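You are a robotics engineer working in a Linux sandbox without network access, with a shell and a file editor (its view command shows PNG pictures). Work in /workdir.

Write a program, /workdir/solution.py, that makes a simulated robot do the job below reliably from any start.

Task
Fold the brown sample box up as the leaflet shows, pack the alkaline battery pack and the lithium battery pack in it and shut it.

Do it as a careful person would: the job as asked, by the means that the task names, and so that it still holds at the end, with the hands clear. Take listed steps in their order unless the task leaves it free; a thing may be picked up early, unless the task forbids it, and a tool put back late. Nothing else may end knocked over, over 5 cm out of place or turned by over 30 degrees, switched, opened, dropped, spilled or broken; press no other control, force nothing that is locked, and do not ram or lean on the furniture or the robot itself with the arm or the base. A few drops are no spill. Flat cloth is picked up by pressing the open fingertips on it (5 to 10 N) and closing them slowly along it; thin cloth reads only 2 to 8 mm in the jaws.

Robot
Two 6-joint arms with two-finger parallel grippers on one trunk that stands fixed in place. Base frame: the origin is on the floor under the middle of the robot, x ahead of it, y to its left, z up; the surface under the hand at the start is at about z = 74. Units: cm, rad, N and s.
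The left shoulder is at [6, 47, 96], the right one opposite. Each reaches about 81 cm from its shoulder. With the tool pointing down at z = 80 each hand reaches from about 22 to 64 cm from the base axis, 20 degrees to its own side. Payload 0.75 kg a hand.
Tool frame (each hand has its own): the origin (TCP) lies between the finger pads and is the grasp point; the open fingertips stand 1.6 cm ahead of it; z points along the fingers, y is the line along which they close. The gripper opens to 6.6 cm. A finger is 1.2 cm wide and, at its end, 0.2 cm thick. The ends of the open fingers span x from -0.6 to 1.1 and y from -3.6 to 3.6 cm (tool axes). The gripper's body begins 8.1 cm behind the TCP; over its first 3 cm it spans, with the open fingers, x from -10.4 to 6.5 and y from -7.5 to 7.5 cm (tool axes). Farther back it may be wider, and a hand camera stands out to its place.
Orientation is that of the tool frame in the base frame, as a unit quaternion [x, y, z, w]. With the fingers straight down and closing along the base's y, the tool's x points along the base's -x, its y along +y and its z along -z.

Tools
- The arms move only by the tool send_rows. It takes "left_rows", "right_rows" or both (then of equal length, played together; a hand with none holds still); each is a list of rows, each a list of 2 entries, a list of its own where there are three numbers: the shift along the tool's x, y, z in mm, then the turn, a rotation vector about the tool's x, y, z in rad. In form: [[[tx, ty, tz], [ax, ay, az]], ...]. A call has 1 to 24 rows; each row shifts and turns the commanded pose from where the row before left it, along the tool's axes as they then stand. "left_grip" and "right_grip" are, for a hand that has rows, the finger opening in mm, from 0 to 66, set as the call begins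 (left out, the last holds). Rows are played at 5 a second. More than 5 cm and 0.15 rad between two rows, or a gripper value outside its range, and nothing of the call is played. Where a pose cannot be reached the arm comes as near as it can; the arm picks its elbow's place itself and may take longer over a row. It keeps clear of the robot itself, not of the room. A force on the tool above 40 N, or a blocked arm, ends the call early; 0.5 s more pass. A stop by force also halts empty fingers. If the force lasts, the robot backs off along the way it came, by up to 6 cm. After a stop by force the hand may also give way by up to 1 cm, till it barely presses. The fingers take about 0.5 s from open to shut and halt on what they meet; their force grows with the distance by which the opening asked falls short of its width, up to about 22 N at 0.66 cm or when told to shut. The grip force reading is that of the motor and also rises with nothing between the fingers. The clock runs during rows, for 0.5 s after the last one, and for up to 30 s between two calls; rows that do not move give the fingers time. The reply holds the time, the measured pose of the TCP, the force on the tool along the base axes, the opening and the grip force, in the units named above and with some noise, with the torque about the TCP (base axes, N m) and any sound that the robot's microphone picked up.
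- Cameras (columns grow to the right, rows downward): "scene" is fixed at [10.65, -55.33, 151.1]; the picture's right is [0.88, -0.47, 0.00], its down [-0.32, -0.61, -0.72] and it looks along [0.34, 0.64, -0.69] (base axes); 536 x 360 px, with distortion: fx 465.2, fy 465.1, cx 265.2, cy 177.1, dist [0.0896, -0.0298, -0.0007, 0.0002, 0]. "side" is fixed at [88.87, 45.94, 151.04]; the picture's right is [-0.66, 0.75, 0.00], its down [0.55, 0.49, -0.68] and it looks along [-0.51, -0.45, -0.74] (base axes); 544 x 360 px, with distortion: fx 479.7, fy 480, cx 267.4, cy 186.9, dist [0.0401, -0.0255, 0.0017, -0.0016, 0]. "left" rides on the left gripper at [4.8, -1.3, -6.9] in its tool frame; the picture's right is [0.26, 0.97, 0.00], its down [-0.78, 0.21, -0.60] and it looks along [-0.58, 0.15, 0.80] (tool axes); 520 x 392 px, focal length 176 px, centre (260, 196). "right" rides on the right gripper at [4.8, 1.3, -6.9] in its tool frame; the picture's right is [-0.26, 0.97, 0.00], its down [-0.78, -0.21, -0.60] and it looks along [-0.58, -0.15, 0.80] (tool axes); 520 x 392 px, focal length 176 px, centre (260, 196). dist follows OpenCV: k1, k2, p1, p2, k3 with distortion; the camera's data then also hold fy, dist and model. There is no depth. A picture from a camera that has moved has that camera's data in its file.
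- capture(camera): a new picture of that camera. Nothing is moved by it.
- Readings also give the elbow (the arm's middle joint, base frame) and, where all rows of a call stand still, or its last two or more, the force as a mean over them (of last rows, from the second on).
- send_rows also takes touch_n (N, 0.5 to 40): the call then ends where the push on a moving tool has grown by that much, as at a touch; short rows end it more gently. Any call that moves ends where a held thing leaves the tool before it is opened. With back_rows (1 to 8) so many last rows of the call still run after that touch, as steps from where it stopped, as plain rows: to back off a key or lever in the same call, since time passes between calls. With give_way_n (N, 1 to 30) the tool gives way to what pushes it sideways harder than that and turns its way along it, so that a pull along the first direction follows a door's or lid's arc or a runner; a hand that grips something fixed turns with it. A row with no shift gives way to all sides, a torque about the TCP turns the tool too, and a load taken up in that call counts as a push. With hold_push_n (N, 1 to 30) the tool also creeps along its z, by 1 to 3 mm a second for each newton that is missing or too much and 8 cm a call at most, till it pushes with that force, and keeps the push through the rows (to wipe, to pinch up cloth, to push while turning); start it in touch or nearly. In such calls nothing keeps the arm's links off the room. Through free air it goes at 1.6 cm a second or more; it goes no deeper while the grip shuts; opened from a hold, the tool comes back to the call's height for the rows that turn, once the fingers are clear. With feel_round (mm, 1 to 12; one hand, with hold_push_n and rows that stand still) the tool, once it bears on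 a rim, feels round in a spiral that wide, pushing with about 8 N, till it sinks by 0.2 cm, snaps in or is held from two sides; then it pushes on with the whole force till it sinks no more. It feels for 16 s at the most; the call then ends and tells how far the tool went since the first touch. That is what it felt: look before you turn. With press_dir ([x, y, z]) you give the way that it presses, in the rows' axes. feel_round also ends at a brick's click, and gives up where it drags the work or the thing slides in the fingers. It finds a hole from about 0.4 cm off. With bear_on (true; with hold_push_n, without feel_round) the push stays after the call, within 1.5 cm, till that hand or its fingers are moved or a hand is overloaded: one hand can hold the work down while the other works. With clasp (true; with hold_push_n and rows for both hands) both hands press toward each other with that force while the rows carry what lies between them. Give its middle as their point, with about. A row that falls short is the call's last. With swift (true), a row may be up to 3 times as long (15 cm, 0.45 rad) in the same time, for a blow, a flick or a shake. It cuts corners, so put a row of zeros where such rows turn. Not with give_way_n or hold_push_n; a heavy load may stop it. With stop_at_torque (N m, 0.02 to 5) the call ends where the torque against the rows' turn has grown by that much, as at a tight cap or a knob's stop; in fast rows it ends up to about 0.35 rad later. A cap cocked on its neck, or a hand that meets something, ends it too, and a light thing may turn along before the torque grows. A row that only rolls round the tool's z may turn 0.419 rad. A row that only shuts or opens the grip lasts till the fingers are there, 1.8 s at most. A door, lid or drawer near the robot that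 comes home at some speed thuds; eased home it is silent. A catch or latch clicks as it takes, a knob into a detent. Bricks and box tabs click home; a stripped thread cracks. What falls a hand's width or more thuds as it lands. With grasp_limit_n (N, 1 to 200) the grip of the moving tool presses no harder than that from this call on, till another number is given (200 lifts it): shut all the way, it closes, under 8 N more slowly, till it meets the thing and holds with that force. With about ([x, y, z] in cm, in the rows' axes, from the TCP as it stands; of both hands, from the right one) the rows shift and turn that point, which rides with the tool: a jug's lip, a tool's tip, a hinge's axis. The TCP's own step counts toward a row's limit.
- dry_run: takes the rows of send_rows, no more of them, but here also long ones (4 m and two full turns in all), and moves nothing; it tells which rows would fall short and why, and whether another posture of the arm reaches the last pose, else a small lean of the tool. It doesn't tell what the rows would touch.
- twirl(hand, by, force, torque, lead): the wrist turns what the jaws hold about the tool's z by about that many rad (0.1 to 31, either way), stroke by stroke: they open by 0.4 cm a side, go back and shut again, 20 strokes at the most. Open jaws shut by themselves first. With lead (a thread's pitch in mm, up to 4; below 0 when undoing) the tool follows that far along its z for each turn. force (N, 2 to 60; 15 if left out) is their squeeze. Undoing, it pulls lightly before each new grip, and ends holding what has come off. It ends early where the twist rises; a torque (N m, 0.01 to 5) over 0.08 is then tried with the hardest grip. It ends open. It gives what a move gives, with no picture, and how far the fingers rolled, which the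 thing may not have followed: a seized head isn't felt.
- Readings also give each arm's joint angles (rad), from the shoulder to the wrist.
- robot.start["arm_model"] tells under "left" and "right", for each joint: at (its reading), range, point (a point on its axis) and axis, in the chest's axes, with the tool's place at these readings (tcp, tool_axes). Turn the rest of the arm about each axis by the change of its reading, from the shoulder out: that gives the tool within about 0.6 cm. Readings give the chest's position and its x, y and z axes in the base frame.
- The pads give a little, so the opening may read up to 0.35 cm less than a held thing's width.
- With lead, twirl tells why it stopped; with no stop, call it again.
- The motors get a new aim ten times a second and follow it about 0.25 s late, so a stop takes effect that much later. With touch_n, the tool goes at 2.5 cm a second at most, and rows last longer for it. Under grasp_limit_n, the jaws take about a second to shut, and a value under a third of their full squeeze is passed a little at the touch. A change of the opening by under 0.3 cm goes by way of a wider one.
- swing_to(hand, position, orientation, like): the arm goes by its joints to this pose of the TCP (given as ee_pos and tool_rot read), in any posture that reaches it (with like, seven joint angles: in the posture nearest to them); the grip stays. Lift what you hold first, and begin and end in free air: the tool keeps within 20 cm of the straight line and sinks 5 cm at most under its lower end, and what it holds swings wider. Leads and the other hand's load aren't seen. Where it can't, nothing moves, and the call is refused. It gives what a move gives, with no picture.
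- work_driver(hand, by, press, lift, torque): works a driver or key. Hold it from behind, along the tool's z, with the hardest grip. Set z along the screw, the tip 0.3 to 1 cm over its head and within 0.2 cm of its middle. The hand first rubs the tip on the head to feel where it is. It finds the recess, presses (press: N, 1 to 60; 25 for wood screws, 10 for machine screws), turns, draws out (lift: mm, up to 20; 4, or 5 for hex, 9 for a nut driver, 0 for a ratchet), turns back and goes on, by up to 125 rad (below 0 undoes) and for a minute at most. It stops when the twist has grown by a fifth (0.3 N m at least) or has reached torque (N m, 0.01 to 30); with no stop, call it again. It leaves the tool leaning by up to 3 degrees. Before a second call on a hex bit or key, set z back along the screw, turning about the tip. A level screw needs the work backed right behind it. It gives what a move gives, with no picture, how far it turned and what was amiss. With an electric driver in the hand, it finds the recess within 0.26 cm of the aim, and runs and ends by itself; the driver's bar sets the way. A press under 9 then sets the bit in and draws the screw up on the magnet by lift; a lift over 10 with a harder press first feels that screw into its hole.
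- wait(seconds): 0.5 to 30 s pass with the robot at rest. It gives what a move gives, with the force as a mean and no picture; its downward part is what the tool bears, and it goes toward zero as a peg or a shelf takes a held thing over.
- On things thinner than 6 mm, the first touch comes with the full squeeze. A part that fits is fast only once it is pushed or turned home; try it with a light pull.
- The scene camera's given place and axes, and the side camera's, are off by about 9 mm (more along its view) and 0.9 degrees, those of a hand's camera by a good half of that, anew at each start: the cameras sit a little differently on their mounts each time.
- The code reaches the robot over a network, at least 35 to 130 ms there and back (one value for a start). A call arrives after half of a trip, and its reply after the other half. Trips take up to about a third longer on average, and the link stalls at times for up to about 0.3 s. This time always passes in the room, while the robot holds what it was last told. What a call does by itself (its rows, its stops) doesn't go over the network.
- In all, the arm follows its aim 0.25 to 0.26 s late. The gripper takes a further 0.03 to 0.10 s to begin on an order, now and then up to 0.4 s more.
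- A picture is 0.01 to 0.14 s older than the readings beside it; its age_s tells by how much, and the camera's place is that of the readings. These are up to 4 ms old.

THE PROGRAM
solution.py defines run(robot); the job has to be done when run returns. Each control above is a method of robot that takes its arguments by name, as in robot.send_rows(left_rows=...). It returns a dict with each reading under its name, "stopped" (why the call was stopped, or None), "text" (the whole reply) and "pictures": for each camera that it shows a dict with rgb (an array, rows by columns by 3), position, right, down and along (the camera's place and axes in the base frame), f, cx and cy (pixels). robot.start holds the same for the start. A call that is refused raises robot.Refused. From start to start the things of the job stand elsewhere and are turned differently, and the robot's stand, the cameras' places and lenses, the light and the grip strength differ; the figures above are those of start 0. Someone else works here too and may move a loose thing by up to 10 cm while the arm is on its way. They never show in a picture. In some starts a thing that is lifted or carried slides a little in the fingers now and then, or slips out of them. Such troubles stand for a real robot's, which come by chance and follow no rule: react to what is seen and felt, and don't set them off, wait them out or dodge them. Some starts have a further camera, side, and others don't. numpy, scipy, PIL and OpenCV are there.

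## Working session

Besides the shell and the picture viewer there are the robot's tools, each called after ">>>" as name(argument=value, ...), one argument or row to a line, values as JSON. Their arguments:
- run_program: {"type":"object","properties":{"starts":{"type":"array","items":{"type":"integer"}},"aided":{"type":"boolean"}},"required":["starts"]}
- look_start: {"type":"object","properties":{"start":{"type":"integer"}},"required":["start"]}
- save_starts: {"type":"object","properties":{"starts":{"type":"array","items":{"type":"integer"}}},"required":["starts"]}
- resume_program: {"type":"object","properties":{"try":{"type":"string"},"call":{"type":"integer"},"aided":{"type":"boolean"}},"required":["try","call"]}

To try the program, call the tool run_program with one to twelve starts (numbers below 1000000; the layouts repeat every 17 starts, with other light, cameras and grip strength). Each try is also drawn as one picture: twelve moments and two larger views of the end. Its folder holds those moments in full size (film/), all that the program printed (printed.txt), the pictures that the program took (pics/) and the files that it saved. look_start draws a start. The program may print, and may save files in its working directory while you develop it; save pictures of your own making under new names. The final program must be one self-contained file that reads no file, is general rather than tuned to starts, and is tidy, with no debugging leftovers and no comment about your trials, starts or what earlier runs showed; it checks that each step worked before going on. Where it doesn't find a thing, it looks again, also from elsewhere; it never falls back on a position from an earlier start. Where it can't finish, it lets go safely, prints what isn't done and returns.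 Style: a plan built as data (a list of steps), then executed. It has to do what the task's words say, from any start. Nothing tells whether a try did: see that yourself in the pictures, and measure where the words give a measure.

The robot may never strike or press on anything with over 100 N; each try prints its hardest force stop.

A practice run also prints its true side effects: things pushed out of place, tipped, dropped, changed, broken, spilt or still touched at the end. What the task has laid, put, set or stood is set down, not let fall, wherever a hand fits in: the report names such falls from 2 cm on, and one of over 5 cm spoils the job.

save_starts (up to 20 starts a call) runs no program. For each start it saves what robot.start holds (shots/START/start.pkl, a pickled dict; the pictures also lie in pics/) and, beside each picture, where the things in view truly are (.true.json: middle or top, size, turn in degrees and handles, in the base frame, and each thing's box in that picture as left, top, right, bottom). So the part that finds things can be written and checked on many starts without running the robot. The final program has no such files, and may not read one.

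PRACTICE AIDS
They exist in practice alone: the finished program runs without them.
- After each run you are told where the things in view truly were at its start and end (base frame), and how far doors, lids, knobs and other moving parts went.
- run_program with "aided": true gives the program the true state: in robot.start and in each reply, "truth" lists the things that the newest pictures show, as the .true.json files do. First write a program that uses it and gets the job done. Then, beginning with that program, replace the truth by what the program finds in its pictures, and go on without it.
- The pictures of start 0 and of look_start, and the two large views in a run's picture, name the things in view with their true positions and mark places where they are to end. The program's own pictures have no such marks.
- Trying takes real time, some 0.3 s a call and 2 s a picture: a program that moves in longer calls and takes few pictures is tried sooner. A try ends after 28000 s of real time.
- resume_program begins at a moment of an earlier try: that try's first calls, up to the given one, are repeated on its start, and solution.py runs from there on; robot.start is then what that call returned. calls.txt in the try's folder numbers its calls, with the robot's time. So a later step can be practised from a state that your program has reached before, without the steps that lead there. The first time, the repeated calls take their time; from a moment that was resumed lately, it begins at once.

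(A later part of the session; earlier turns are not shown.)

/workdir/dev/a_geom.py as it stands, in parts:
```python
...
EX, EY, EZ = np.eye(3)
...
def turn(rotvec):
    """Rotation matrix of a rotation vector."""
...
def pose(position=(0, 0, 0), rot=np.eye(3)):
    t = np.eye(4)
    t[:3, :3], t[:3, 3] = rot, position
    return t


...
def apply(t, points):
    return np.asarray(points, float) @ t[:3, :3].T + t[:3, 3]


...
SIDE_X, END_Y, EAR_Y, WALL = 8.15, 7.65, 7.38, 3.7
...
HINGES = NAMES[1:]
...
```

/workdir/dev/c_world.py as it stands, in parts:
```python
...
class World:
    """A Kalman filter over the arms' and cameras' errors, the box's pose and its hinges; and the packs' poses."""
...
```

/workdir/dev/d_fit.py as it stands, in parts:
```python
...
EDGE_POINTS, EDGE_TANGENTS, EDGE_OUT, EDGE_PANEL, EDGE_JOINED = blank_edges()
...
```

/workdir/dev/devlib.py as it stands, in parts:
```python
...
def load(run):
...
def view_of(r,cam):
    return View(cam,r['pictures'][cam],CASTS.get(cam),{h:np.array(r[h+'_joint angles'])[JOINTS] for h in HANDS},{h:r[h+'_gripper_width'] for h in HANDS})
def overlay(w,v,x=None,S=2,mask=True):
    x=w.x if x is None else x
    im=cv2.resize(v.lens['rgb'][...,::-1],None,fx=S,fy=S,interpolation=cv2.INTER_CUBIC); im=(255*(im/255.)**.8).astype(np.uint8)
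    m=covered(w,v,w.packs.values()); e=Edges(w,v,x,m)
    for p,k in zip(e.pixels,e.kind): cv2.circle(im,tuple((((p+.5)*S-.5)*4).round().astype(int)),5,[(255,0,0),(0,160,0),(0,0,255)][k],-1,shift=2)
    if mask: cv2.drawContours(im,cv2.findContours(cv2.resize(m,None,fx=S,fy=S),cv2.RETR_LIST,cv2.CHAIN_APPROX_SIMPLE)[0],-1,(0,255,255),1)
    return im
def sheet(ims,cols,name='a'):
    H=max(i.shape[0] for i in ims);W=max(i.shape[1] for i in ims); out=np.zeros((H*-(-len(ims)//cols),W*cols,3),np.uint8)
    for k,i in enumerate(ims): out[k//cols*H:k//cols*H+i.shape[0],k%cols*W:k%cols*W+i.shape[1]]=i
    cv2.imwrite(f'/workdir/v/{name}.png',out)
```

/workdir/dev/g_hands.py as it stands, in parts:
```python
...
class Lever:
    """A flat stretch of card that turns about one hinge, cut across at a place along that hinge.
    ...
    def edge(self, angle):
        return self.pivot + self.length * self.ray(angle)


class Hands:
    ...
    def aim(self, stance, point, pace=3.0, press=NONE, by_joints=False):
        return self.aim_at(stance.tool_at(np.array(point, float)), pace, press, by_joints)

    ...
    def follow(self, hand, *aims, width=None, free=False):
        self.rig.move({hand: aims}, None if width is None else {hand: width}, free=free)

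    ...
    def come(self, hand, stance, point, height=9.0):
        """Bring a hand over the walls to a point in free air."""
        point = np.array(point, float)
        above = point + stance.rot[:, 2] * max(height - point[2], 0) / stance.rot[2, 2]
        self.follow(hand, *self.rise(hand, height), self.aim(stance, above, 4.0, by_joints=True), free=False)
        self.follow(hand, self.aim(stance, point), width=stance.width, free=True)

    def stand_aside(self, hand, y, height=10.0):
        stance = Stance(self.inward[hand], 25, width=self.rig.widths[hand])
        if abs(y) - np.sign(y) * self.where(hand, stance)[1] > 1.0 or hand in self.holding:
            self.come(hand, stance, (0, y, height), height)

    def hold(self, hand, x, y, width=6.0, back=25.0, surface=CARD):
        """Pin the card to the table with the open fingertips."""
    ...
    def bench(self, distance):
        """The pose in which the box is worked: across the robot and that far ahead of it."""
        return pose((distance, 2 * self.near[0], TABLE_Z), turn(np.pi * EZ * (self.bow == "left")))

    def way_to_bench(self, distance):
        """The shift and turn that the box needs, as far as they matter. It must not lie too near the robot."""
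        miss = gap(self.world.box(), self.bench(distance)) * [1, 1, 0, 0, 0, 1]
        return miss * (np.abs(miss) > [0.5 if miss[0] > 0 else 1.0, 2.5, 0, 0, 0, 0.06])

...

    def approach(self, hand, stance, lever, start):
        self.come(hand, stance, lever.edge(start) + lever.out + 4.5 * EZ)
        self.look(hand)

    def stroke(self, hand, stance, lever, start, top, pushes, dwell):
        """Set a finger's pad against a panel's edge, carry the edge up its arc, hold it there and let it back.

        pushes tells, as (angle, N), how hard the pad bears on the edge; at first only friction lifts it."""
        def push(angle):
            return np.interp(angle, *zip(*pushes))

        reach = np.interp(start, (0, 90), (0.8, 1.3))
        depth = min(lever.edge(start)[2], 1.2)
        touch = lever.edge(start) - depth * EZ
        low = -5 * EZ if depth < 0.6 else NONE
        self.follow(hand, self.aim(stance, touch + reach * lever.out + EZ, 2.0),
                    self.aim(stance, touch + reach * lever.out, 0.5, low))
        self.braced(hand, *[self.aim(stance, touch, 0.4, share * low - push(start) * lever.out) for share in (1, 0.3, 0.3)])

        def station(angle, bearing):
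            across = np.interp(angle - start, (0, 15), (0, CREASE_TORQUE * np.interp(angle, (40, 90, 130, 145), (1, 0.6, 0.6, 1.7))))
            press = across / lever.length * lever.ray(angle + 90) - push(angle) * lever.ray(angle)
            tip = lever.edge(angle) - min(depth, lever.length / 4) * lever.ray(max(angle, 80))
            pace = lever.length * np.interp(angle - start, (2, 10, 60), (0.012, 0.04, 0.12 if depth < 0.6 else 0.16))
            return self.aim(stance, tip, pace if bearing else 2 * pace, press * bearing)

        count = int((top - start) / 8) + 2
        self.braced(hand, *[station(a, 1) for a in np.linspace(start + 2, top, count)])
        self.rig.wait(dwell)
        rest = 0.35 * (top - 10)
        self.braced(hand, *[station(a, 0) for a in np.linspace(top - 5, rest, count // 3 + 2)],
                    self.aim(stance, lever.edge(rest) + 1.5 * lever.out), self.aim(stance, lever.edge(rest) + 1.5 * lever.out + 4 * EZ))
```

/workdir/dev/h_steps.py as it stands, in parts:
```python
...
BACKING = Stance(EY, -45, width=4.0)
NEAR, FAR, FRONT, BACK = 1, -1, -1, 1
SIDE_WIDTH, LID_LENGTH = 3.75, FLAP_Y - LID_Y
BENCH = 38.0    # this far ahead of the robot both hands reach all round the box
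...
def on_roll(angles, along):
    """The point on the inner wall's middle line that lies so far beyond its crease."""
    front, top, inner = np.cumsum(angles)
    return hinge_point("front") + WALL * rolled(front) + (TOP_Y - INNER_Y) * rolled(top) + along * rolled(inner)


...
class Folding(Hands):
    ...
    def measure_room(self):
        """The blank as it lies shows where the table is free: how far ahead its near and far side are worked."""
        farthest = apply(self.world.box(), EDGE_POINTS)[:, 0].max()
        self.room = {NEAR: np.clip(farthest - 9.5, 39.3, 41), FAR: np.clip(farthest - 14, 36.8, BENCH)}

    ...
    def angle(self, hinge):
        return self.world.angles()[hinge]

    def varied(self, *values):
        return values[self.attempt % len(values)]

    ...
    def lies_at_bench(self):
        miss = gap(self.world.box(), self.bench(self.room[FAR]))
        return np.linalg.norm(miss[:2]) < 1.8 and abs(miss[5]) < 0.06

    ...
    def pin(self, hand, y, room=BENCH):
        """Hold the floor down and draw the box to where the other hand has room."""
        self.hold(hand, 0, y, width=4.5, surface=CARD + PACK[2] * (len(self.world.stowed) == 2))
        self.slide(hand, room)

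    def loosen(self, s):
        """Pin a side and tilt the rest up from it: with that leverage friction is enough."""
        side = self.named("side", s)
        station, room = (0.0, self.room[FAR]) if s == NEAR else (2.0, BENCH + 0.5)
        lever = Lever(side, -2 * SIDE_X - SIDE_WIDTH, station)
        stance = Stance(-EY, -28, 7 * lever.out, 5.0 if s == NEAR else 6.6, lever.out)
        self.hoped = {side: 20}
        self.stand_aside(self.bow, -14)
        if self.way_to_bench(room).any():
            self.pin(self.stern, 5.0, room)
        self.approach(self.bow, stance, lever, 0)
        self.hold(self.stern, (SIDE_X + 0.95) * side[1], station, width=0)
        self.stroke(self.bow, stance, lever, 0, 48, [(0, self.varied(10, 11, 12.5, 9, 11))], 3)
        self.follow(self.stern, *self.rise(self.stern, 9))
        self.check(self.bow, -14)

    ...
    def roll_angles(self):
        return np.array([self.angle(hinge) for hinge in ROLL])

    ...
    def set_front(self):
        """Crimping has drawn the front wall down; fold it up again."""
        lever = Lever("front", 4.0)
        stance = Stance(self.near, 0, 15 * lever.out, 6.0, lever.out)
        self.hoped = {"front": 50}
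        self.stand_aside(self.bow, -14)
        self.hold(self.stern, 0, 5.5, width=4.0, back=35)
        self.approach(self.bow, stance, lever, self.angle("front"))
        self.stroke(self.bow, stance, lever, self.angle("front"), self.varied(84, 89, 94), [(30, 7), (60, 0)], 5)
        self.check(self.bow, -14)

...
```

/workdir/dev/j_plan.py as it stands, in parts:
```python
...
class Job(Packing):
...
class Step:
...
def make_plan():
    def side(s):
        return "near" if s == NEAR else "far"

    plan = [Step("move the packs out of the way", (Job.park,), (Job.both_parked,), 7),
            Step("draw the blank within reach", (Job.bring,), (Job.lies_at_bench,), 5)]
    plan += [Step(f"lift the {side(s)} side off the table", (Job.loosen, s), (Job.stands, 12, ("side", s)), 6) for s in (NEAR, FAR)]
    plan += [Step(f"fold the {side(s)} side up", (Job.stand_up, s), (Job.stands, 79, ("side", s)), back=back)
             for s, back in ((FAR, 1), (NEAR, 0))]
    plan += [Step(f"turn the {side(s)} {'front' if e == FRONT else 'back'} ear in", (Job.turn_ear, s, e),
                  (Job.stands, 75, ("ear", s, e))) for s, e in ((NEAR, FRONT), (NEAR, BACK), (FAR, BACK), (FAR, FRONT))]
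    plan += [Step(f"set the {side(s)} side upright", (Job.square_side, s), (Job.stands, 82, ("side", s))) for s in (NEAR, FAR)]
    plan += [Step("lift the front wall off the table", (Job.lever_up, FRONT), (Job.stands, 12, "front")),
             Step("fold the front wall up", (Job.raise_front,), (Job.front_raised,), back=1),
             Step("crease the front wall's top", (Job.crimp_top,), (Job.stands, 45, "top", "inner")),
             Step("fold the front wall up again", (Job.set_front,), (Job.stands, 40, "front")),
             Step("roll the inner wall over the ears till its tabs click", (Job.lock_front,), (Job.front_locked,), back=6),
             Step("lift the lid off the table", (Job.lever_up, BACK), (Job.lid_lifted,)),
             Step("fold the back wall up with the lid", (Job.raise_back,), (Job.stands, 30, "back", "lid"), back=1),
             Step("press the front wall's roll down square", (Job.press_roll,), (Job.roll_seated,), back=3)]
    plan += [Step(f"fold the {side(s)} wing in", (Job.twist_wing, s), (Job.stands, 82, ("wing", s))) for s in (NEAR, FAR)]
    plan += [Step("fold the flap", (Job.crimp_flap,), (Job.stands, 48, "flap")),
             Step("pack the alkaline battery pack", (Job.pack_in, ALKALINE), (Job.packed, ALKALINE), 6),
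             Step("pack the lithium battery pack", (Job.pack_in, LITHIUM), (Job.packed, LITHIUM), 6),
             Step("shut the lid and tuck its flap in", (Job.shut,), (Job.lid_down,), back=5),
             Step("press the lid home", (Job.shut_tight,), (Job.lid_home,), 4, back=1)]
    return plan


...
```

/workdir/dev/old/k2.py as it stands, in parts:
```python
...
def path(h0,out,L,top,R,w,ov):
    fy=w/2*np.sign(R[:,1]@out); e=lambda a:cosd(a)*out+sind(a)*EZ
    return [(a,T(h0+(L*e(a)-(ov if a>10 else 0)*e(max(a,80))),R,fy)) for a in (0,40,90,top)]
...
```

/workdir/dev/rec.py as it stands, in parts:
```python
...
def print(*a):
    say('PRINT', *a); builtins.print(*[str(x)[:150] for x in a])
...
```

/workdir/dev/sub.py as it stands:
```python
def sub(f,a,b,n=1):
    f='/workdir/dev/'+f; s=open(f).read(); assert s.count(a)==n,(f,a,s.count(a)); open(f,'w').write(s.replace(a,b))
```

View /workdir/v/a.png

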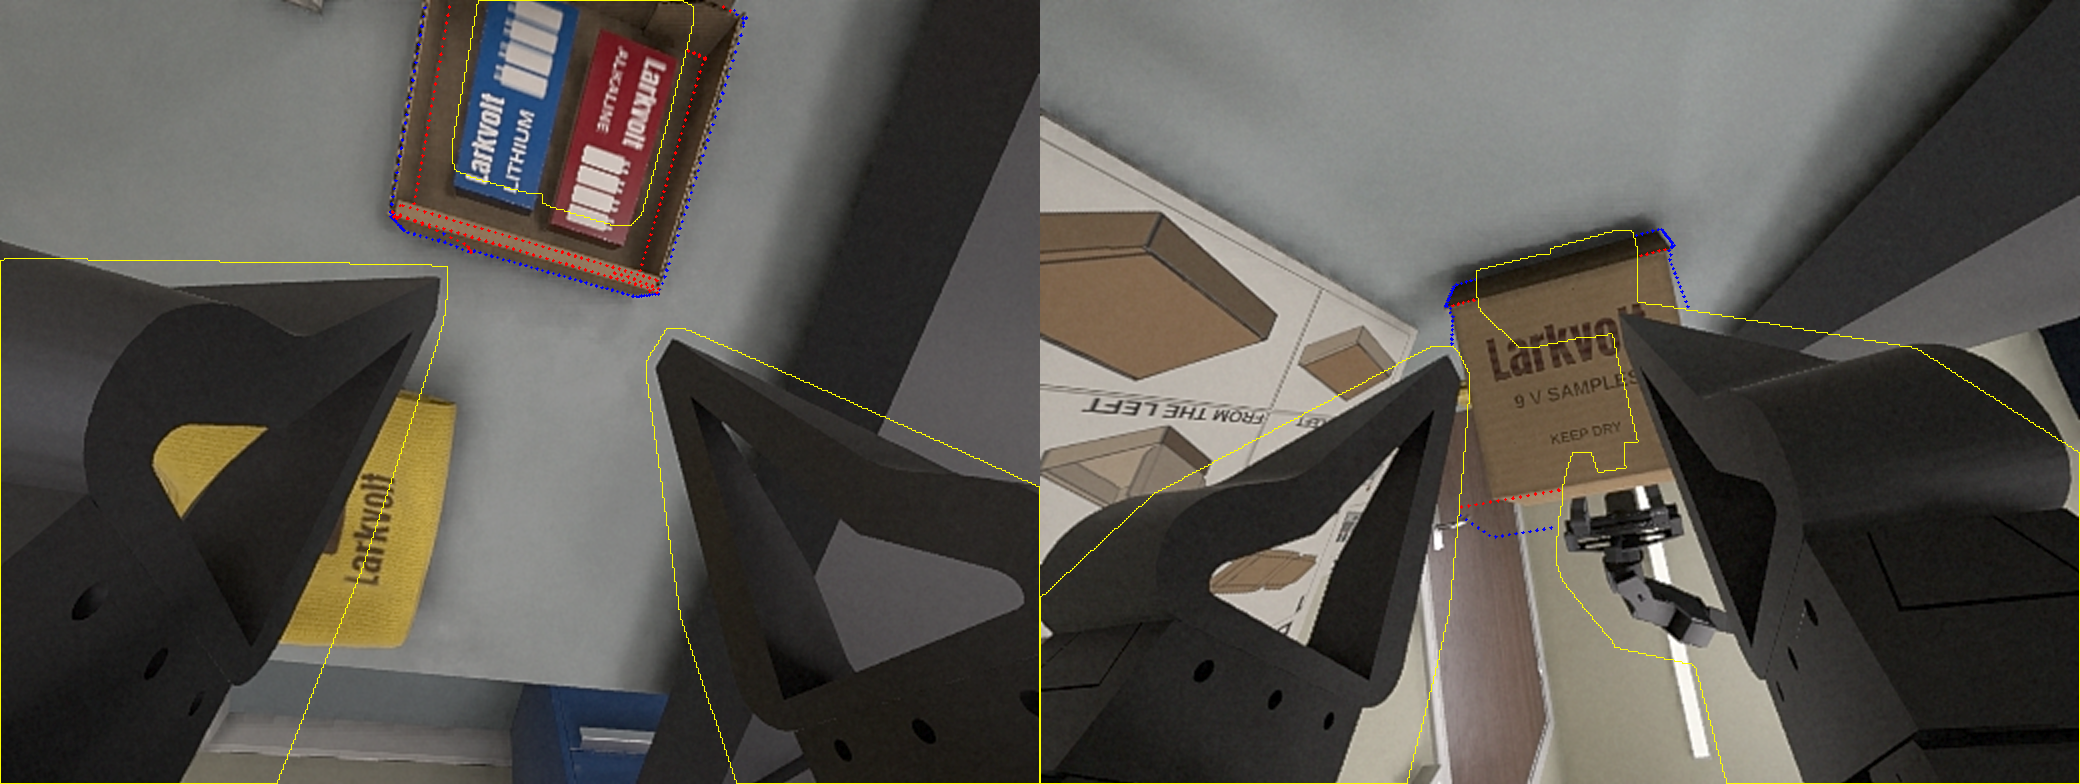

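```bash
cd /workdir/dev; sed -n 200,321p d_fit.py; python3 - <<'E'
from devlib import *
L,N=load('057_start84'); n=N['see',532]
st=[v for kk,v in N.items() if kk[0]=='mark'][0]['start']; w=World(st); w.x,w.cov,w.packs=n['prior']
v=view_of(L[528][2],'left'); x=n['x'].copy(); y=x.copy(); y[w.index['hinges'][HINGES.index('lid')]]=50
print([(t['name'][-8:],t['now']) for t in L[528][2]['truth'] if 'now' in t][:14])
sheet([overlay(w,v,x,1),overlay(w,v,y,1)],2)
E
```

```text
    panel, depth = first_hit(edges.poses, back[:3, 3], apply(back, view.rays(pixels)))
    brown = sample(view.coloured("brown").astype(np.uint8), pixels) > 0
    found = edges.strength(np.arange(-1.5, 1.6, 0.5)).max(1, initial=0) > 1
    areas = 16 * (panel >= 0) * np.minimum(depth / 15, 1) ** 2
    lengths = np.array([6, 2, 3])[edges.kind] * edges.lengths * np.minimum(edges.depth / 15, 1)
    return areas @ np.where(brown, 1, -1) + lengths @ np.where(found, 1, -1)


def weigh(world, views, suppose):
    """Fit the views after suppose() has changed the state. Gives the agreement, the best share found and the state."""
    kept = world.x.copy(), world.cov.copy()
    suppose()
    total, best = 0.0, 0.0
    for view in views:
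        x, cov, share = fit_box(world, view)
        total, best = total + agreement(world, view, x), max(best, share)
        if share > 0.4:
            world.x, world.cov = x, cov
    state, (world.x, world.cov) = (world.x, world.cov), kept
    return total, best, state


# ---------------------------------------------------------------- searching the table

CELL = 0.5
MAP = np.stack(np.meshgrid(np.arange(5, 80, CELL), np.arange(-70, 70, CELL), indexing="ij"), -1)
PACK = np.array([10.8, 5.0, 1.9])
PACK_CORNERS = np.array([(x, y, z) for z in (1, -1) for x, y in ((1, 1), (1, -1), (-1, -1), (-1, 1))]) * PACK / 2


def from_above(world, view, colour, height):
    """A map of a level plane: 1 where the view shows the colour, -1 where it shows another, 0 where it is blind."""
    points = apply(inverse(world.camera(view)), np.dstack([MAP, np.full(MAP.shape[:2], TABLE_Z + height)]))
    pixels = view.pixels(points)
    seen = view.inside(pixels) & (points[..., 2] > 3) & (sample(covered(world, view), pixels) == 0)
    found = (sample(view.coloured(colour).astype(np.float32), pixels) > 0.5).astype(np.uint8)
    found = cv2.morphologyEx(found, cv2.MORPH_CLOSE, np.ones((5, 5)))
    return seen * (2 * found.astype(np.float32) - 1)


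def matches(evidence, outlines, rim):
    """For each place on the map, the area that speaks for these outlines there and for a rim of another colour."""
    half = int((max(np.abs(outline).max() for outline in outlines) + rim) / CELL) + 2
    shape = np.zeros((2 * half + 1,) * 2, np.uint8)
    for outline in outlines:
        cv2.fillPoly(shape, [np.round(8 * (outline[:, 1::-1] / CELL + half)).astype(np.int32)], 1, shift=3)
    shape = 2 * shape.astype(np.float32) - cv2.dilate(shape, np.ones((2 * int(rim / CELL) + 1,) * 2))
    return CELL ** 2 * cv2.filter2D(evidence, -1, shape, borderType=cv2.BORDER_CONSTANT)


def peak(scores, yaws):
    k, i, j = np.unravel_index(scores.argmax(), scores.shape)
    return (*MAP[i, j], yaws[k])


def find_box(world, views, yaws):
    """Search the views for the box in its present shape, at these turns. Tells whether it was found beyond doubt."""
    poses, centre = panel_poses(world.angles()), world.box()[:3, 3]
    panels = [apply(poses[name], np.c_[PANELS[name][3], np.zeros(len(PANELS[name][3]))]) for name in NAMES]
    scores = np.zeros((len(yaws), *MAP.shape[:2]), np.float32)
    for view in views:
        evidence, eye = from_above(world, view, "brown", 0), world.camera(view)[:3, 3] - centre
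        for score, yaw in zip(scores, yaws):
            turned = [panel @ turn(yaw * EZ).T for panel in panels]
            score += matches(evidence, [eye + (p - eye) / np.maximum(1 - p[:, 2:] / eye[2], 0.4) for p in turned], 2.5)
    first = peak(scores, yaws)
    reverse = np.cos(yaws - first[2]) < 0
    places = [first] + ([peak(scores[reverse], yaws[reverse])] if reverse.any() else [])
    results = [weigh(world, views, lambda place=place: world.place_box(*place, 1.5, 0.06)) for place in places]
    results.sort(key=lambda result: -result[1])
    if results[0][1] < 0.15 + max([0.5] + [result[1] for result in results[1:]]):
        return False
    world.x, world.cov = results[0][2]
    return True


def find_pack(world, views, colour):
    """The pose of a pack that lies flat, from the view that shows it best, or None."""
    yaws, best, place = np.radians(np.arange(0, 180, 6)), 25.0, None
    within = (np.abs(MAP - [44, 5]) < [25, 52]).all(2)
    for view in views:
        evidence = from_above(world, view, colour, PACK[2] - 0.3)
        evidence = np.maximum(evidence, 0.2 * evidence)
        scores = np.array([matches(evidence, [PACK_CORNERS[:4] @ turn(yaw * EZ).T], 2.0) * within for yaw in yaws])
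        if scores.max() > best:
            best, (x, y, yaw) = scores.max(), peak(scores, yaws)
            place = pose((x, y, TABLE_Z + PACK[2] / 2), turn(yaw * EZ))
    return place


def fit_pack(world, view, colour, place, spreads):
    """Fit a pack's pose to its outline; spreads tell how far it may be off along and about its axes. None if unseen.

    Things of its colour may show behind it, so the pixels are taken from a narrow, a middling and a wide gate in turn."""
    to_camera, spreads = inverse(world.camera(view)), np.array(spreads)

    def outline(shift):
        pixels = view.pixels(apply(to_camera @ place @ nudge(shift * spreads), PACK_CORNERS))
        return pixels[cv2.convexHull(pixels.astype(np.float32), returnPoints=False)[:, 0]]

    def beyond(shift, points):
        corners = outline(shift)
        normals = (np.roll(corners, -1, 0) - corners)[:, ::-1] * [1, -1]
        return (((points[:, None] - corners) * normals).sum(2) / (np.linalg.norm(normals, axis=1) + 1e-9)).max(1)

    def fit(spots):
        hull = cv2.polylines(np.zeros_like(blob), [cv2.convexHull(spots.astype(np.int32))], True, 1)
        points, shift = np.argwhere(hull & cv2.dilate(border, square))[:, ::-1], np.zeros(6)
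        points = points[view.inside(points)]
        for scale in (6, 2, 1) if len(points) > 60 else ():
            shift = least_squares(lambda shift: np.r_[0.3 * beyond(shift, points), shift], shift, loss="cauchy", f_scale=0.3 * scale).x
        return [shift] if (np.abs(beyond(shift, points)) < 2.5).sum() >= max(60, 0.6 * len(points)) else []

    blob, square = cv2.medianBlur(view.coloured(colour).astype(np.uint8), 3), np.ones((3, 3))
    border = (blob - cv2.erode(blob, square)) * (covered(world, view, margin=2) == 0)
    spots, rim = (np.argwhere(image)[:, ::-1] for image in (blob, border))
    outside = beyond(np.zeros(6), spots) * apply(to_camera, place[:3, 3])[2] / view.lens["f"]
    shifts = [shift for gate in (0.3, 0.9, 1.8) if (outside < gate).sum() > 150 for shift in fit(spots[outside < gate])]
    if not shifts:
        return None
    return place @ nudge(spreads * max(shifts, key=lambda shift: (np.abs(beyond(shift, rim)) < 2).sum() - 3 * shift @ shift))

[('lid flap', 55.6), ('wall top', 91.3), ('ner wall', 87.6), ('ont wall', 89.2), (' box lid', 50.4), ('ront ear', 89.4), ('ront ear', 89.5), ('lid wing', 89.4), ('lid wing', 88.4), ('eft side', 89.2), ('ght side', 90.2), ('ack wall', 52.2)]
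```

View /workdir/v/a.png

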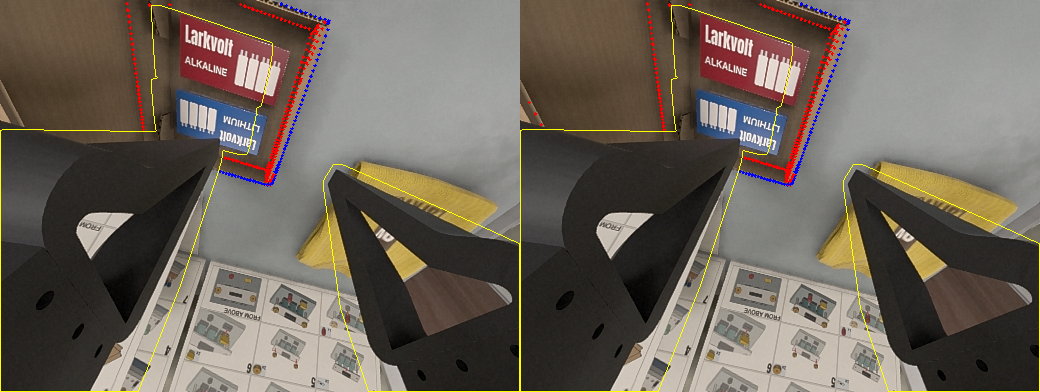

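```bash
cd /workdir/dev; cat m2.py | head -70; ls ../shots | head -30 | tr '\n' ' '; for r in ../runs/05[347]_*; do s=${r##*start}; echo "$((s%17)) $s $(grep -h '^room' $r/log.txt | cut -c1-70)"; done | sort -n | awk '!seen[$1]++'
```

```text
from mock import *
import devlib
class MJ(Job):
    def look(s,hand): s.rig.robot.t+=.3
    def check(s,hand,y,height=10.,spread=0):
        s.stand_aside(hand,y,height)
        for h,a in s.hoped.items(): s.world.expect(h,a,1)
    def see_pack(s,c): return True
    def has_pack(s): return True
    def search_pack(s,c): s.lookout('left',40,22)
    def draw_nearer(s,c):
        Job.draw_nearer(s,c); p=s.world.packs[c]; s.world.packs[c]=pose(8*unit((np.array([30,17,0])-p[:3,3])*[1,1,0]))@p
    def choose_grip(s,p,g):
        r=Job.choose_grip(s,p,g); print('   grip',r and r[:2],end=''); return r
    def lower(s,level):
        st=s.rig.tool('left'); h=(st@s.held)[2,3]-74.95-level; s.follow('left',Aim(pose(-h*EZ)@st)); return True
    def recover(s): raise Failed('recover')
devlib.fit_pack=lambda *a: None
Rig.view=lambda s,c: None
for n in map(int,sys.argv[1].split(',')):
    m=Mock(n); rig=Rig(m); T=truth(n); t=T['brown sample box']; rig.world.place_box(*t['centre'][:2],np.radians(t['yaw'])); j=MJ(rig); j.share_out()
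    for c,k in (('red','alkaline'),('blue','lithium')): t=T[k+' battery pack']; rig.world.packs[c]=pose(t['centre'],turn(np.radians(t['yaw'])*EZ))
    m.job=j; j.measure_room(); j.make_way(); plan=make_plan()[:int(sys.argv[2]) if len(sys.argv)>2 else 99]
    for st in plan:
        def action(job,f=st.action): getattr(job,f[0].__name__)(*f[1:]); report(m,f'{n} '+f[0].__name__+str(f[1:]))
        st.action=(action,)
    try: execute(j,plan,[])
    except Failed as e: print('FAILED',e)
0 1 10 11 12 13 14 15 16 2 3 4 5 6 7 8 9 0 34 room {1: np.float64(41.0), -1: np.float64(38.0)} [48.85 -0.01  0.09  0
1 35 room {1: np.float64(41.0), -1: np.float64(38.0)} [ 39.51 -12.35  -0.03
2 36 room {1: np.float64(41.0), -1: np.float64(38.0)} [ 43.92 -11.42  -0.05
3 37 room {1: np.float64(41.0), -1: np.float64(38.0)} [ 41.74 -12.23  -0.09
4 38 room {1: np.float64(41.0), -1: np.float64(38.0)} [ 45.55 -20.43   0.  
5 39 room {1: np.float64(39.3), -1: np.float64(36.8)} [ 34.37 -14.39  -0.03
6 40 room {1: np.float64(41.0), -1: np.float64(38.0)} [44.07 -2.51  0.    0
7 58 room {1: np.float64(41.0), -1: np.float64(38.0)} [ 43.79 -12.66  -0.02
8 59 room {1: np.float64(41.0), -1: np.float64(38.0)} [ 41.35 -18.44   0.01
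9 43 room {1: np.float64(41.0), -1: np.float64(38.0)} [44.42 -9.39 -0.03  0
10 61 room {1: np.float64(41.0), -1: np.float64(38.0)} [47.95 -9.08  0.01  0
11 62 room {1: np.float64(41.0), -1: np.float64(38.0)} [41.61 -8.57  0.07  0
12 46 room {1: np.float64(41.0), -1: np.float64(38.0)} [41.88 -8.02 -0.02  0
13 47 room {1: np.float64(41.0), -1: np.float64(38.0)} [ 46.82 -11.34  -0.  
14 48 room {1: np.float64(41.0), -1: np.float64(38.0)} [45.04 -5.94  0.   -0
15 66 room {1: np.float64(41.0), -1: np.float64(38.0)} [ 38.34 -17.85  -0.03
16 50 room {1: np.float64(40.294230659180954), -1: np.float64(36.8)} [ 30.51
```

```bash
cd /workdir/dev; python3 - <<'E'
from devlib import *
import json
for s in range(17):
    T={}
    for f in glob.glob(f'/workdir/shots/{s}/pics/*.true.json')+glob.glob(f'/workdir/shots/{s}/*.true.json'):
        d=json.load(open(f)); d=d if isinstance(d,list) else d.get('things',d)
        for t in d: T[t['name']]=t
    b=T.get('brown sample box')
    if not b: print(s,list(T)[:4]); continue
    P=apply(pose([*b['centre'][:2],74],turn(np.radians(b['yaw'])*EZ)),EDGE_POINTS)
    print(s,'near %.1f far %.1f'%(P[:,0].min(),P[:,0].max()),{k[:12]:v['centre'][0] for k,v in T.items() if 'shirt' in k or 'leaf' in k})
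E
```

```text
0 near 34.6 far 65.8 {'yellow t-shi': 66.5}
1 near 20.6 far 54.0 {'box leaflet': 69.4}
2 near 30.8 far 55.0 {}
3 near 22.0 far 55.8 {}
4 near 32.8 far 56.8 {}
5 near 21.8 far 45.8 {}
6 near 31.0 far 55.8 {'yellow t-shi': 61.5}
7 near 22.7 far 58.6 {}
8 near 27.9 far 52.5 {'box leaflet': 69.9}
9 near 25.4 far 58.4 {}
10 near 31.9 far 60.8 {}
11 near 19.3 far 56.9 {}
12 near 21.0 far 57.3 {}
13 near 33.8 far 58.4 {}
14 near 29.8 far 61.0 {'yellow t-shi': 66.5}
15 near 16.7 far 53.7 {}
16 near 15.2 far 49.3 {'box leaflet': 59.5}
```

```bash
cd /workdir/dev; cat mock.py; cat sub.py; python3 m2.py 0,5 4
```

```text
from clear import *
import json
def truth(s):
    T={}
    for f in glob.glob(f'/workdir/shots/{s}/pics/*.true.json'):
        T.update({t['name']:t for t in json.load(open(f))['things']})
    return T
class Mock:
    class Refused(Exception): pass
    def __init__(s, n):
        s.start = pickle.load(open(f'/workdir/shots/{n}/start.pkl','rb')); s.ch = {h: Chain(s.start,h) for h in HANDS}
        s.q = {h: np.array(s.start[h+'_joint angles'])[JOINTS] for h in HANDS}; s.cmd = {h: s.ch[h].forward(s.q[h]) for h in HANDS}
        s.w = {h: 6.6 for h in HANDS}; s.t = 0; s.job = None; s.worst = {}; s.calls = 0; s.frames=[]
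    def reply(s):
        s.calls += 1
        r = {'stopped': None, 'clock': s.t, 'text': ''}
        for h in HANDS:
            T = s.ch[h].forward(s.q[h]); r.update({h+'_joint angles': np.insert(s.q[h],2,0), h+'_gripper_width': s.w[h], h+'_ee_pos': T[:3,3], h+'_tool_rot': Rotation.from_matrix(T[:3,:3]).as_quat(), h+'_ft_force': [0,0,0], h+'_grasp_force': 0})
        return r
    def note(s, k, v, info):
        if k not in s.worst or v < s.worst[k][0]: s.worst[k] = (round(float(v),1), str(info), s.calls)
    def check(s):
        if s.job is None: return
        w = s.job.world; B = inverse(w.box()); S = {}
        for h in HANDS:
            T, P, _ = s.ch[h].links(s.q[h]); S[h] = spheres(h, B@T, s.w[h], apply(B,P))
            s.note(h[0]+'reach', 60.6-np.linalg.norm(P[4]-P[1]), ''); s.note(h[0]+'lim', np.degrees(np.minimum(s.q[h]-s.ch[h].low, s.ch[h].high-s.q[h]).min()), np.degrees(s.q[h]).round())
            s.note(h[0]+'wrist', np.degrees(abs(s.q[h][4])), '')
        for h in HANDS:
            P = apply(w.box(), S[h][0]); s.note(h[0]+'plate', (np.hypot(np.maximum(P[:,0]-17.6,0), np.maximum(P[:,2]-83.5,0))-S[h][1]).min(), '')
        s.note('hands', *between(S['left'], S['right'])); C = cloud(w.angles())
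        for h in HANDS: s.note(h[0]+'box', *to_box(S[h], C, ('tip','f1','f2')))
    def send_rows(s, left_rows=None, right_rows=None, left_grip=None, right_grip=None, **o):
        for h, g in (('left', left_grip), ('right', right_grip)):
            if g is not None: assert 0 <= g <= 66, g; s.w[h] = g/10
        n = len(left_rows or right_rows); assert n <= 24
        for i in range(n):
            for h, rows in (('left', left_rows), ('right', right_rows)):
                if rows:
                    a, b = map(np.array, rows[i]); assert np.linalg.norm(a) <= 50 and np.linalg.norm(b) <= .15
                    s.cmd[h] = s.cmd[h]@pose(a/10, turn(b)); s.q[h], m = s.ch[h].solve(s.cmd[h], s.q[h])
            s.t += .2
            if i % 2 or i == n-1: s.check()
        s.t += .6; return s.reply()
    def swing_to(s, hand, position, orientation, like):
        s.cmd[hand] = pose(position, Rotation.from_quat(orientation).as_matrix()); s.q[hand] = s.ch[hand].solve(s.cmd[hand], np.array(like)[JOINTS])[0]; s.t += 2; return s.reply()
    def wait(s, seconds): s.t += seconds; return s.reply()
Arm.lead = lambda self, q, way, press: 0*q
import devlib; devlib.say = lambda *a: None
say = lambda *a: None
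def report(m, name):
    print(name, 't=%.0f'%m.t, ' '.join('%s:%s%s'%(k,v[0],'('+v[1]+'#%d)'%v[2] if v[1] and v[0]<lim else '') for k,v in m.worst.items() for lim in [{'reach':3,'lim':12,'wrist':15,'box':1.5,'ands':2.5,'plate':3}[k[1:]]] if v[0]<lim or k=='hands')); m.worst = {}
def sub(f,a,b,n=1):
    f='/workdir/dev/'+f; s=open(f).read(); assert s.count(a)==n,(f,a,s.count(a)); open(f,'w').write(s.replace(a,b))
   grip (-1, 0)0 park() t=22 hands:33.1
   grip (1, 0)0 park() t=37 hands:46.8
0 bring() t=58 hands:11.1
0 loosen(1,) t=105 llim:9.2([ 38.  61.  52.  31.  58. -65.]#38) hands:5.4
0 loosen(-1,) t=148 lwrist:14.8 rlim:11.8([ 43.  58.  57.  24.  50. 119.]#52) lplate:2.0 hands:-1.9(br2-rail#49)
   grip (-1, 0)5 park() t=21 hands:7.8
   grip (-1, 0)5 park() t=38 hands:37.1
5 bring() t=58 hands:11.6
5 loosen(1,) t=105 rlim:11.6([ 39.  58.  57.  32.  55. -66.]#37) lplate:2.5 hands:5.4
5 loosen(-1,) t=157 llim:11.0([ 42.  59.  55.  24.  51. 119.]#61) rplate:2.5 hands:3.9
```

```bash
cd /workdir/dev; python3 - <<'E'
from sub import *
h='h_steps.py'
sub(h,'''how far ahead its near and far side are worked."""''','''how far ahead it is laid out, and its sides are worked."""''')
sub(h,'''        self.room = {NEAR: np.clip(farthest - 9.5, 39.3, 41), FAR: np.clip(farthest - 14, 36.8, BENCH)}''',
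'''        self.room = {FLAT: np.clip(farthest - 14, 36.8, 39.4), NEAR: np.clip(farthest - 9.5, 39.3, 41),
                     FAR: np.clip(farthest - 14, 36.8, BENCH)}''')
sub(h,'NEAR, FAR, FRONT, BACK = 1, -1, -1, 1','FLAT, NEAR, FAR, FRONT, BACK = 0, 1, -1, -1, 1')
sub(h,'self.bench(self.room[FAR])','self.bench(self.room[FLAT])',2)
sub(h,'''        station, room = (0.0, self.room[FAR]) if s == NEAR else (2.0, BENCH + 0.5)
''','''        station, room = (-1.0, self.room[FLAT]) if s == NEAR else (2.0, BENCH + 0.5)
''')
sub(h,'''        self.hoped = {side: 20}
        self.stand_aside(self.bow, -14)
        if self.way_to_bench(room).any():
            self.pin(self.stern, 5.0, room)
        self.approach(self.bow, stance, lever, 0)
        self.hold(self.stern, (SIDE_X + 0.95) * side[1], station, width=0)
''','''        self.stand_aside(self.bow, -14)
        self.pin(self.stern, 5.0, room)
        self.approach(self.bow, stance, lever, 0)
        self.hold(self.stern, (SIDE_X + 0.95) * side[1], station, width=0)
        self.hoped = {side: 20}
''')
E
python3 m2.py 0,5,16 4; sed -i 's/39.4), NEAR/40.6), NEAR/; s/BENCH + 0.5)/BENCH + 1.5)/' h_steps.py;  python3 m2.py 0 4; sed -i 's/40.6), NEAR/39.4), NEAR/; s/BENCH + 1.5)/BENCH + 0.5)/' h_steps.py; grep -n "BENCH + 0.5\|39.4" h_steps.py
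```

```text
   grip (-1, 0)0 park() t=22 hands:33.1
   grip (1, 0)0 park() t=37 hands:46.8
0 bring() t=58 hands:11.4
0 loosen(1,) t=111 lreach:2.9 llim:7.8([ 37.  62.  50.  31.  60. -66.]#41) hands:5.4
0 loosen(-1,) t=161 rlim:9.2([ 42.  61.  52.  23.  53. 120.]#58) hands:3.9
   grip (-1, 0)5 park() t=21 hands:7.8
   grip (-1, 0)5 park() t=38 hands:37.1
5 bring() t=58 hands:11.6
5 loosen(1,) t=111 lplate:2.5 hands:5.4
5 loosen(-1,) t=163 llim:11.0([ 42.  59.  55.  24.  51. 119.]#64) rplate:2.5 hands:3.9
   grip (1, 0)16 park() t=18 hands:21.9
   grip None   grip (-1, 0)   grip (1, 0)16 park() t=52 hands:31.1
16 bring() t=75 hands:12.6
16 loosen(1,) t=128 rplate:2.5 hands:5.4
16 loosen(-1,) t=180 rlim:10.9([ 42.  59.  55.  24.  51. 119.]#65) lplate:2.5 hands:3.9
   grip (-1, 0)0 park() t=22 hands:33.1
   grip (1, 0)0 park() t=37 hands:46.8
0 bring() t=58 hands:11.6
0 loosen(1,) t=111 lreach:2.0 llim:4.9([ 36.  65.  44.  30.  63. -64.]#41) hands:5.4
0 loosen(-1,) t=162 rlim:9.0([ 42.  61.  51.  23.  53. 120.]#59) hands:3.9
37:        self.room = {FLAT: np.clip(farthest - 14, 36.8, 39.4), NEAR: np.clip(farthest - 9.5, 39.3, 41),
92:        station, room = (-1.0, self.room[FLAT]) if s == NEAR else (2.0, BENCH + 0.5)
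```

```bash
cd /workdir/dev; python3 - <<'E'
from sub import *
h='h_steps.py'
sub(h,'''        station, room = (-1.0, self.room[FLAT]) if s == NEAR else (2.0, BENCH + 0.5)
''','''        station, room = -2.0 * s, self.room[FLAT] if s == NEAR else BENCH + 0.5
''')
# set_front: come down outside the inner wall
sub(h,'''        self.hoped = {"front": 50}
        self.stand_aside(self.bow, -14)
        self.hold(self.stern, 0, 5.5, width=4.0, back=35)
        self.approach(self.bow, stance, lever, self.angle("front"))
        self.stroke(self.bow, stance, lever, self.angle("front"), self.varied(84, 89, 94), [(30, 7), (60, 0)], 5)
''','''        overhang = max(lever.edge(self.angle("front"))[1] - on_roll(self.roll_angles(), 3.7)[1], 0)
        self.hoped = {"front": 50}
        self.stand_aside(self.bow, -14)
        self.hold(self.stern, 0, 5.5, width=4.0, back=35)
        self.approach(self.bow, stance, lever, self.angle("front"), overhang)
        self.stroke(self.bow, stance, lever, self.angle("front"), self.varied(84, 89, 94), [(30, 7), (60, 0)], 5, overhang)
''')
g='g_hands.py'
sub(g,'''    def approach(self, hand, stance, lever, start):
        self.come(hand, stance, lever.edge(start) + lever.out + 4.5 * EZ)''','''    def approach(self, hand, stance, lever, start, overhang=0.0):
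        self.come(hand, stance, lever.edge(start) + (1 + overhang) * lever.out + 4.5 * EZ)''')
sub(g,'def stroke(self, hand, stance, lever, start, top, pushes, dwell):','def stroke(self, hand, stance, lever, start, top, pushes, dwell, overhang=0.0):')
sub(g,'''        self.follow(hand, self.aim(stance, touch + reach * lever.out + EZ, 2.0),''','''        self.follow(hand, self.aim(stance, touch + (reach + overhang) * lever.out + EZ, 2.0),''')
sub(g,'''at first only friction lifts it."""''','''at first only friction lifts it.
        The finger comes down outside of card that overhangs the edge."""''')
sub('j_plan.py','(Job.stands, 40, "front")),','(Job.stands, 40, "front"), back=2),')
E
sed -n 1,147p a_geom.py | grep -n "_Y\|_X\|WALL\|CARD" | head -20; python3 - <<'E'
import sys; sys.path.insert(0,'/workdir/dev')
from devlib import *
for a in ((31,52,0),(20,56,0),(13,54,0),(36,44,0),(23,55,0)):
    lv=Lever('front',4.0); print(a,lv.edge(a[0]),on_roll(a,3.7))
E
```

```text
91:CARD = 0.25
92:SIDE_X, END_Y, EAR_Y, WALL = 8.15, 7.65, 7.38, 3.7
93:TOP_Y, INNER_Y, LID_Y, FLAP_Y, WING_X = -11.35, -12.05, 11.35, 25.6, 7.8
103:        "floor": (None, (0, 0), EX, both_halves([(SIDE_X, -END_Y), (SIDE_X, END_Y)])),
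104:        "front": ("floor", (0, -END_Y), -EX, both_halves([(8.28, TOP_Y), (8.28, -END_Y)])),
105:        "top": ("front", (0, TOP_Y), -EX, both_halves([(7.88, INNER_Y), (7.93, TOP_Y)])),
106:        "inner": ("top", (0, INNER_Y), -EX, both_halves(
107:            [(2.75, -15.42), (2.9, -15.7), (6.1, -15.7), (6.25, -15.42), (7.63, -15.42), (7.88, INNER_Y)])),
108:        "back": ("floor", (0, END_Y), EX, both_halves([(8.25, END_Y), (8.25, LID_Y)])),
109:        "lid": ("back", (0, LID_Y), EX, both_halves([(WING_X, LID_Y), (WING_X, FLAP_Y)])),
110:        "flap": ("lid", (0, FLAP_Y), EX, both_halves([(7.33, FLAP_Y), (6.1, 28.5)])),
112:    ear = [(8.47, EAR_Y), (11.73, EAR_Y), (11.73, 9.95), (10.72, 11.85), (8.47, 11.85)]
113:    wing = [(WING_X, 12.05), (8.4, 12.15), (9.2, 12.7), (10.1, 13.75), (10.7, 15.0),
114:            (10.7, 23.85), (WING_X, 25.0)]
116:        side = [(SIDE_X, -EAR_Y), (11.9, -EAR_Y), (11.9, EAR_Y), (SIDE_X, EAR_Y)]
117:        panels["side", s] = ("floor", (s * SIDE_X, 0), -s * EY, [(s * x, y) for x, y in side])
118:        panels["wing", s] = ("lid", (s * WING_X, 0), -s * EY, [(s * x, y) for x, y in wing])
120:            panels["ear", s, e] = (("side", s), (0, e * EAR_Y), e * EX, [(s * x, e * y) for x, y in ear])
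131:    return np.array([*PANELS[name][1], CARD / 2])
(31, 52, 0) [  0.   -11.08   2.19] [  0.   -11.36   6.4 ]
(20, 56, 0) [  0.   -11.41   1.49] [  0.   -12.19   5.66]
(13, 54, 0) [  0.   -11.55   1.02] [  0.   -12.97   5.01]
(36, 44, 0) [  0.   -10.89   2.48] [  0.   -11.41   6.63]
(23, 55, 0) [  0.   -11.33   1.69] [  0.   -11.97   5.87]
```

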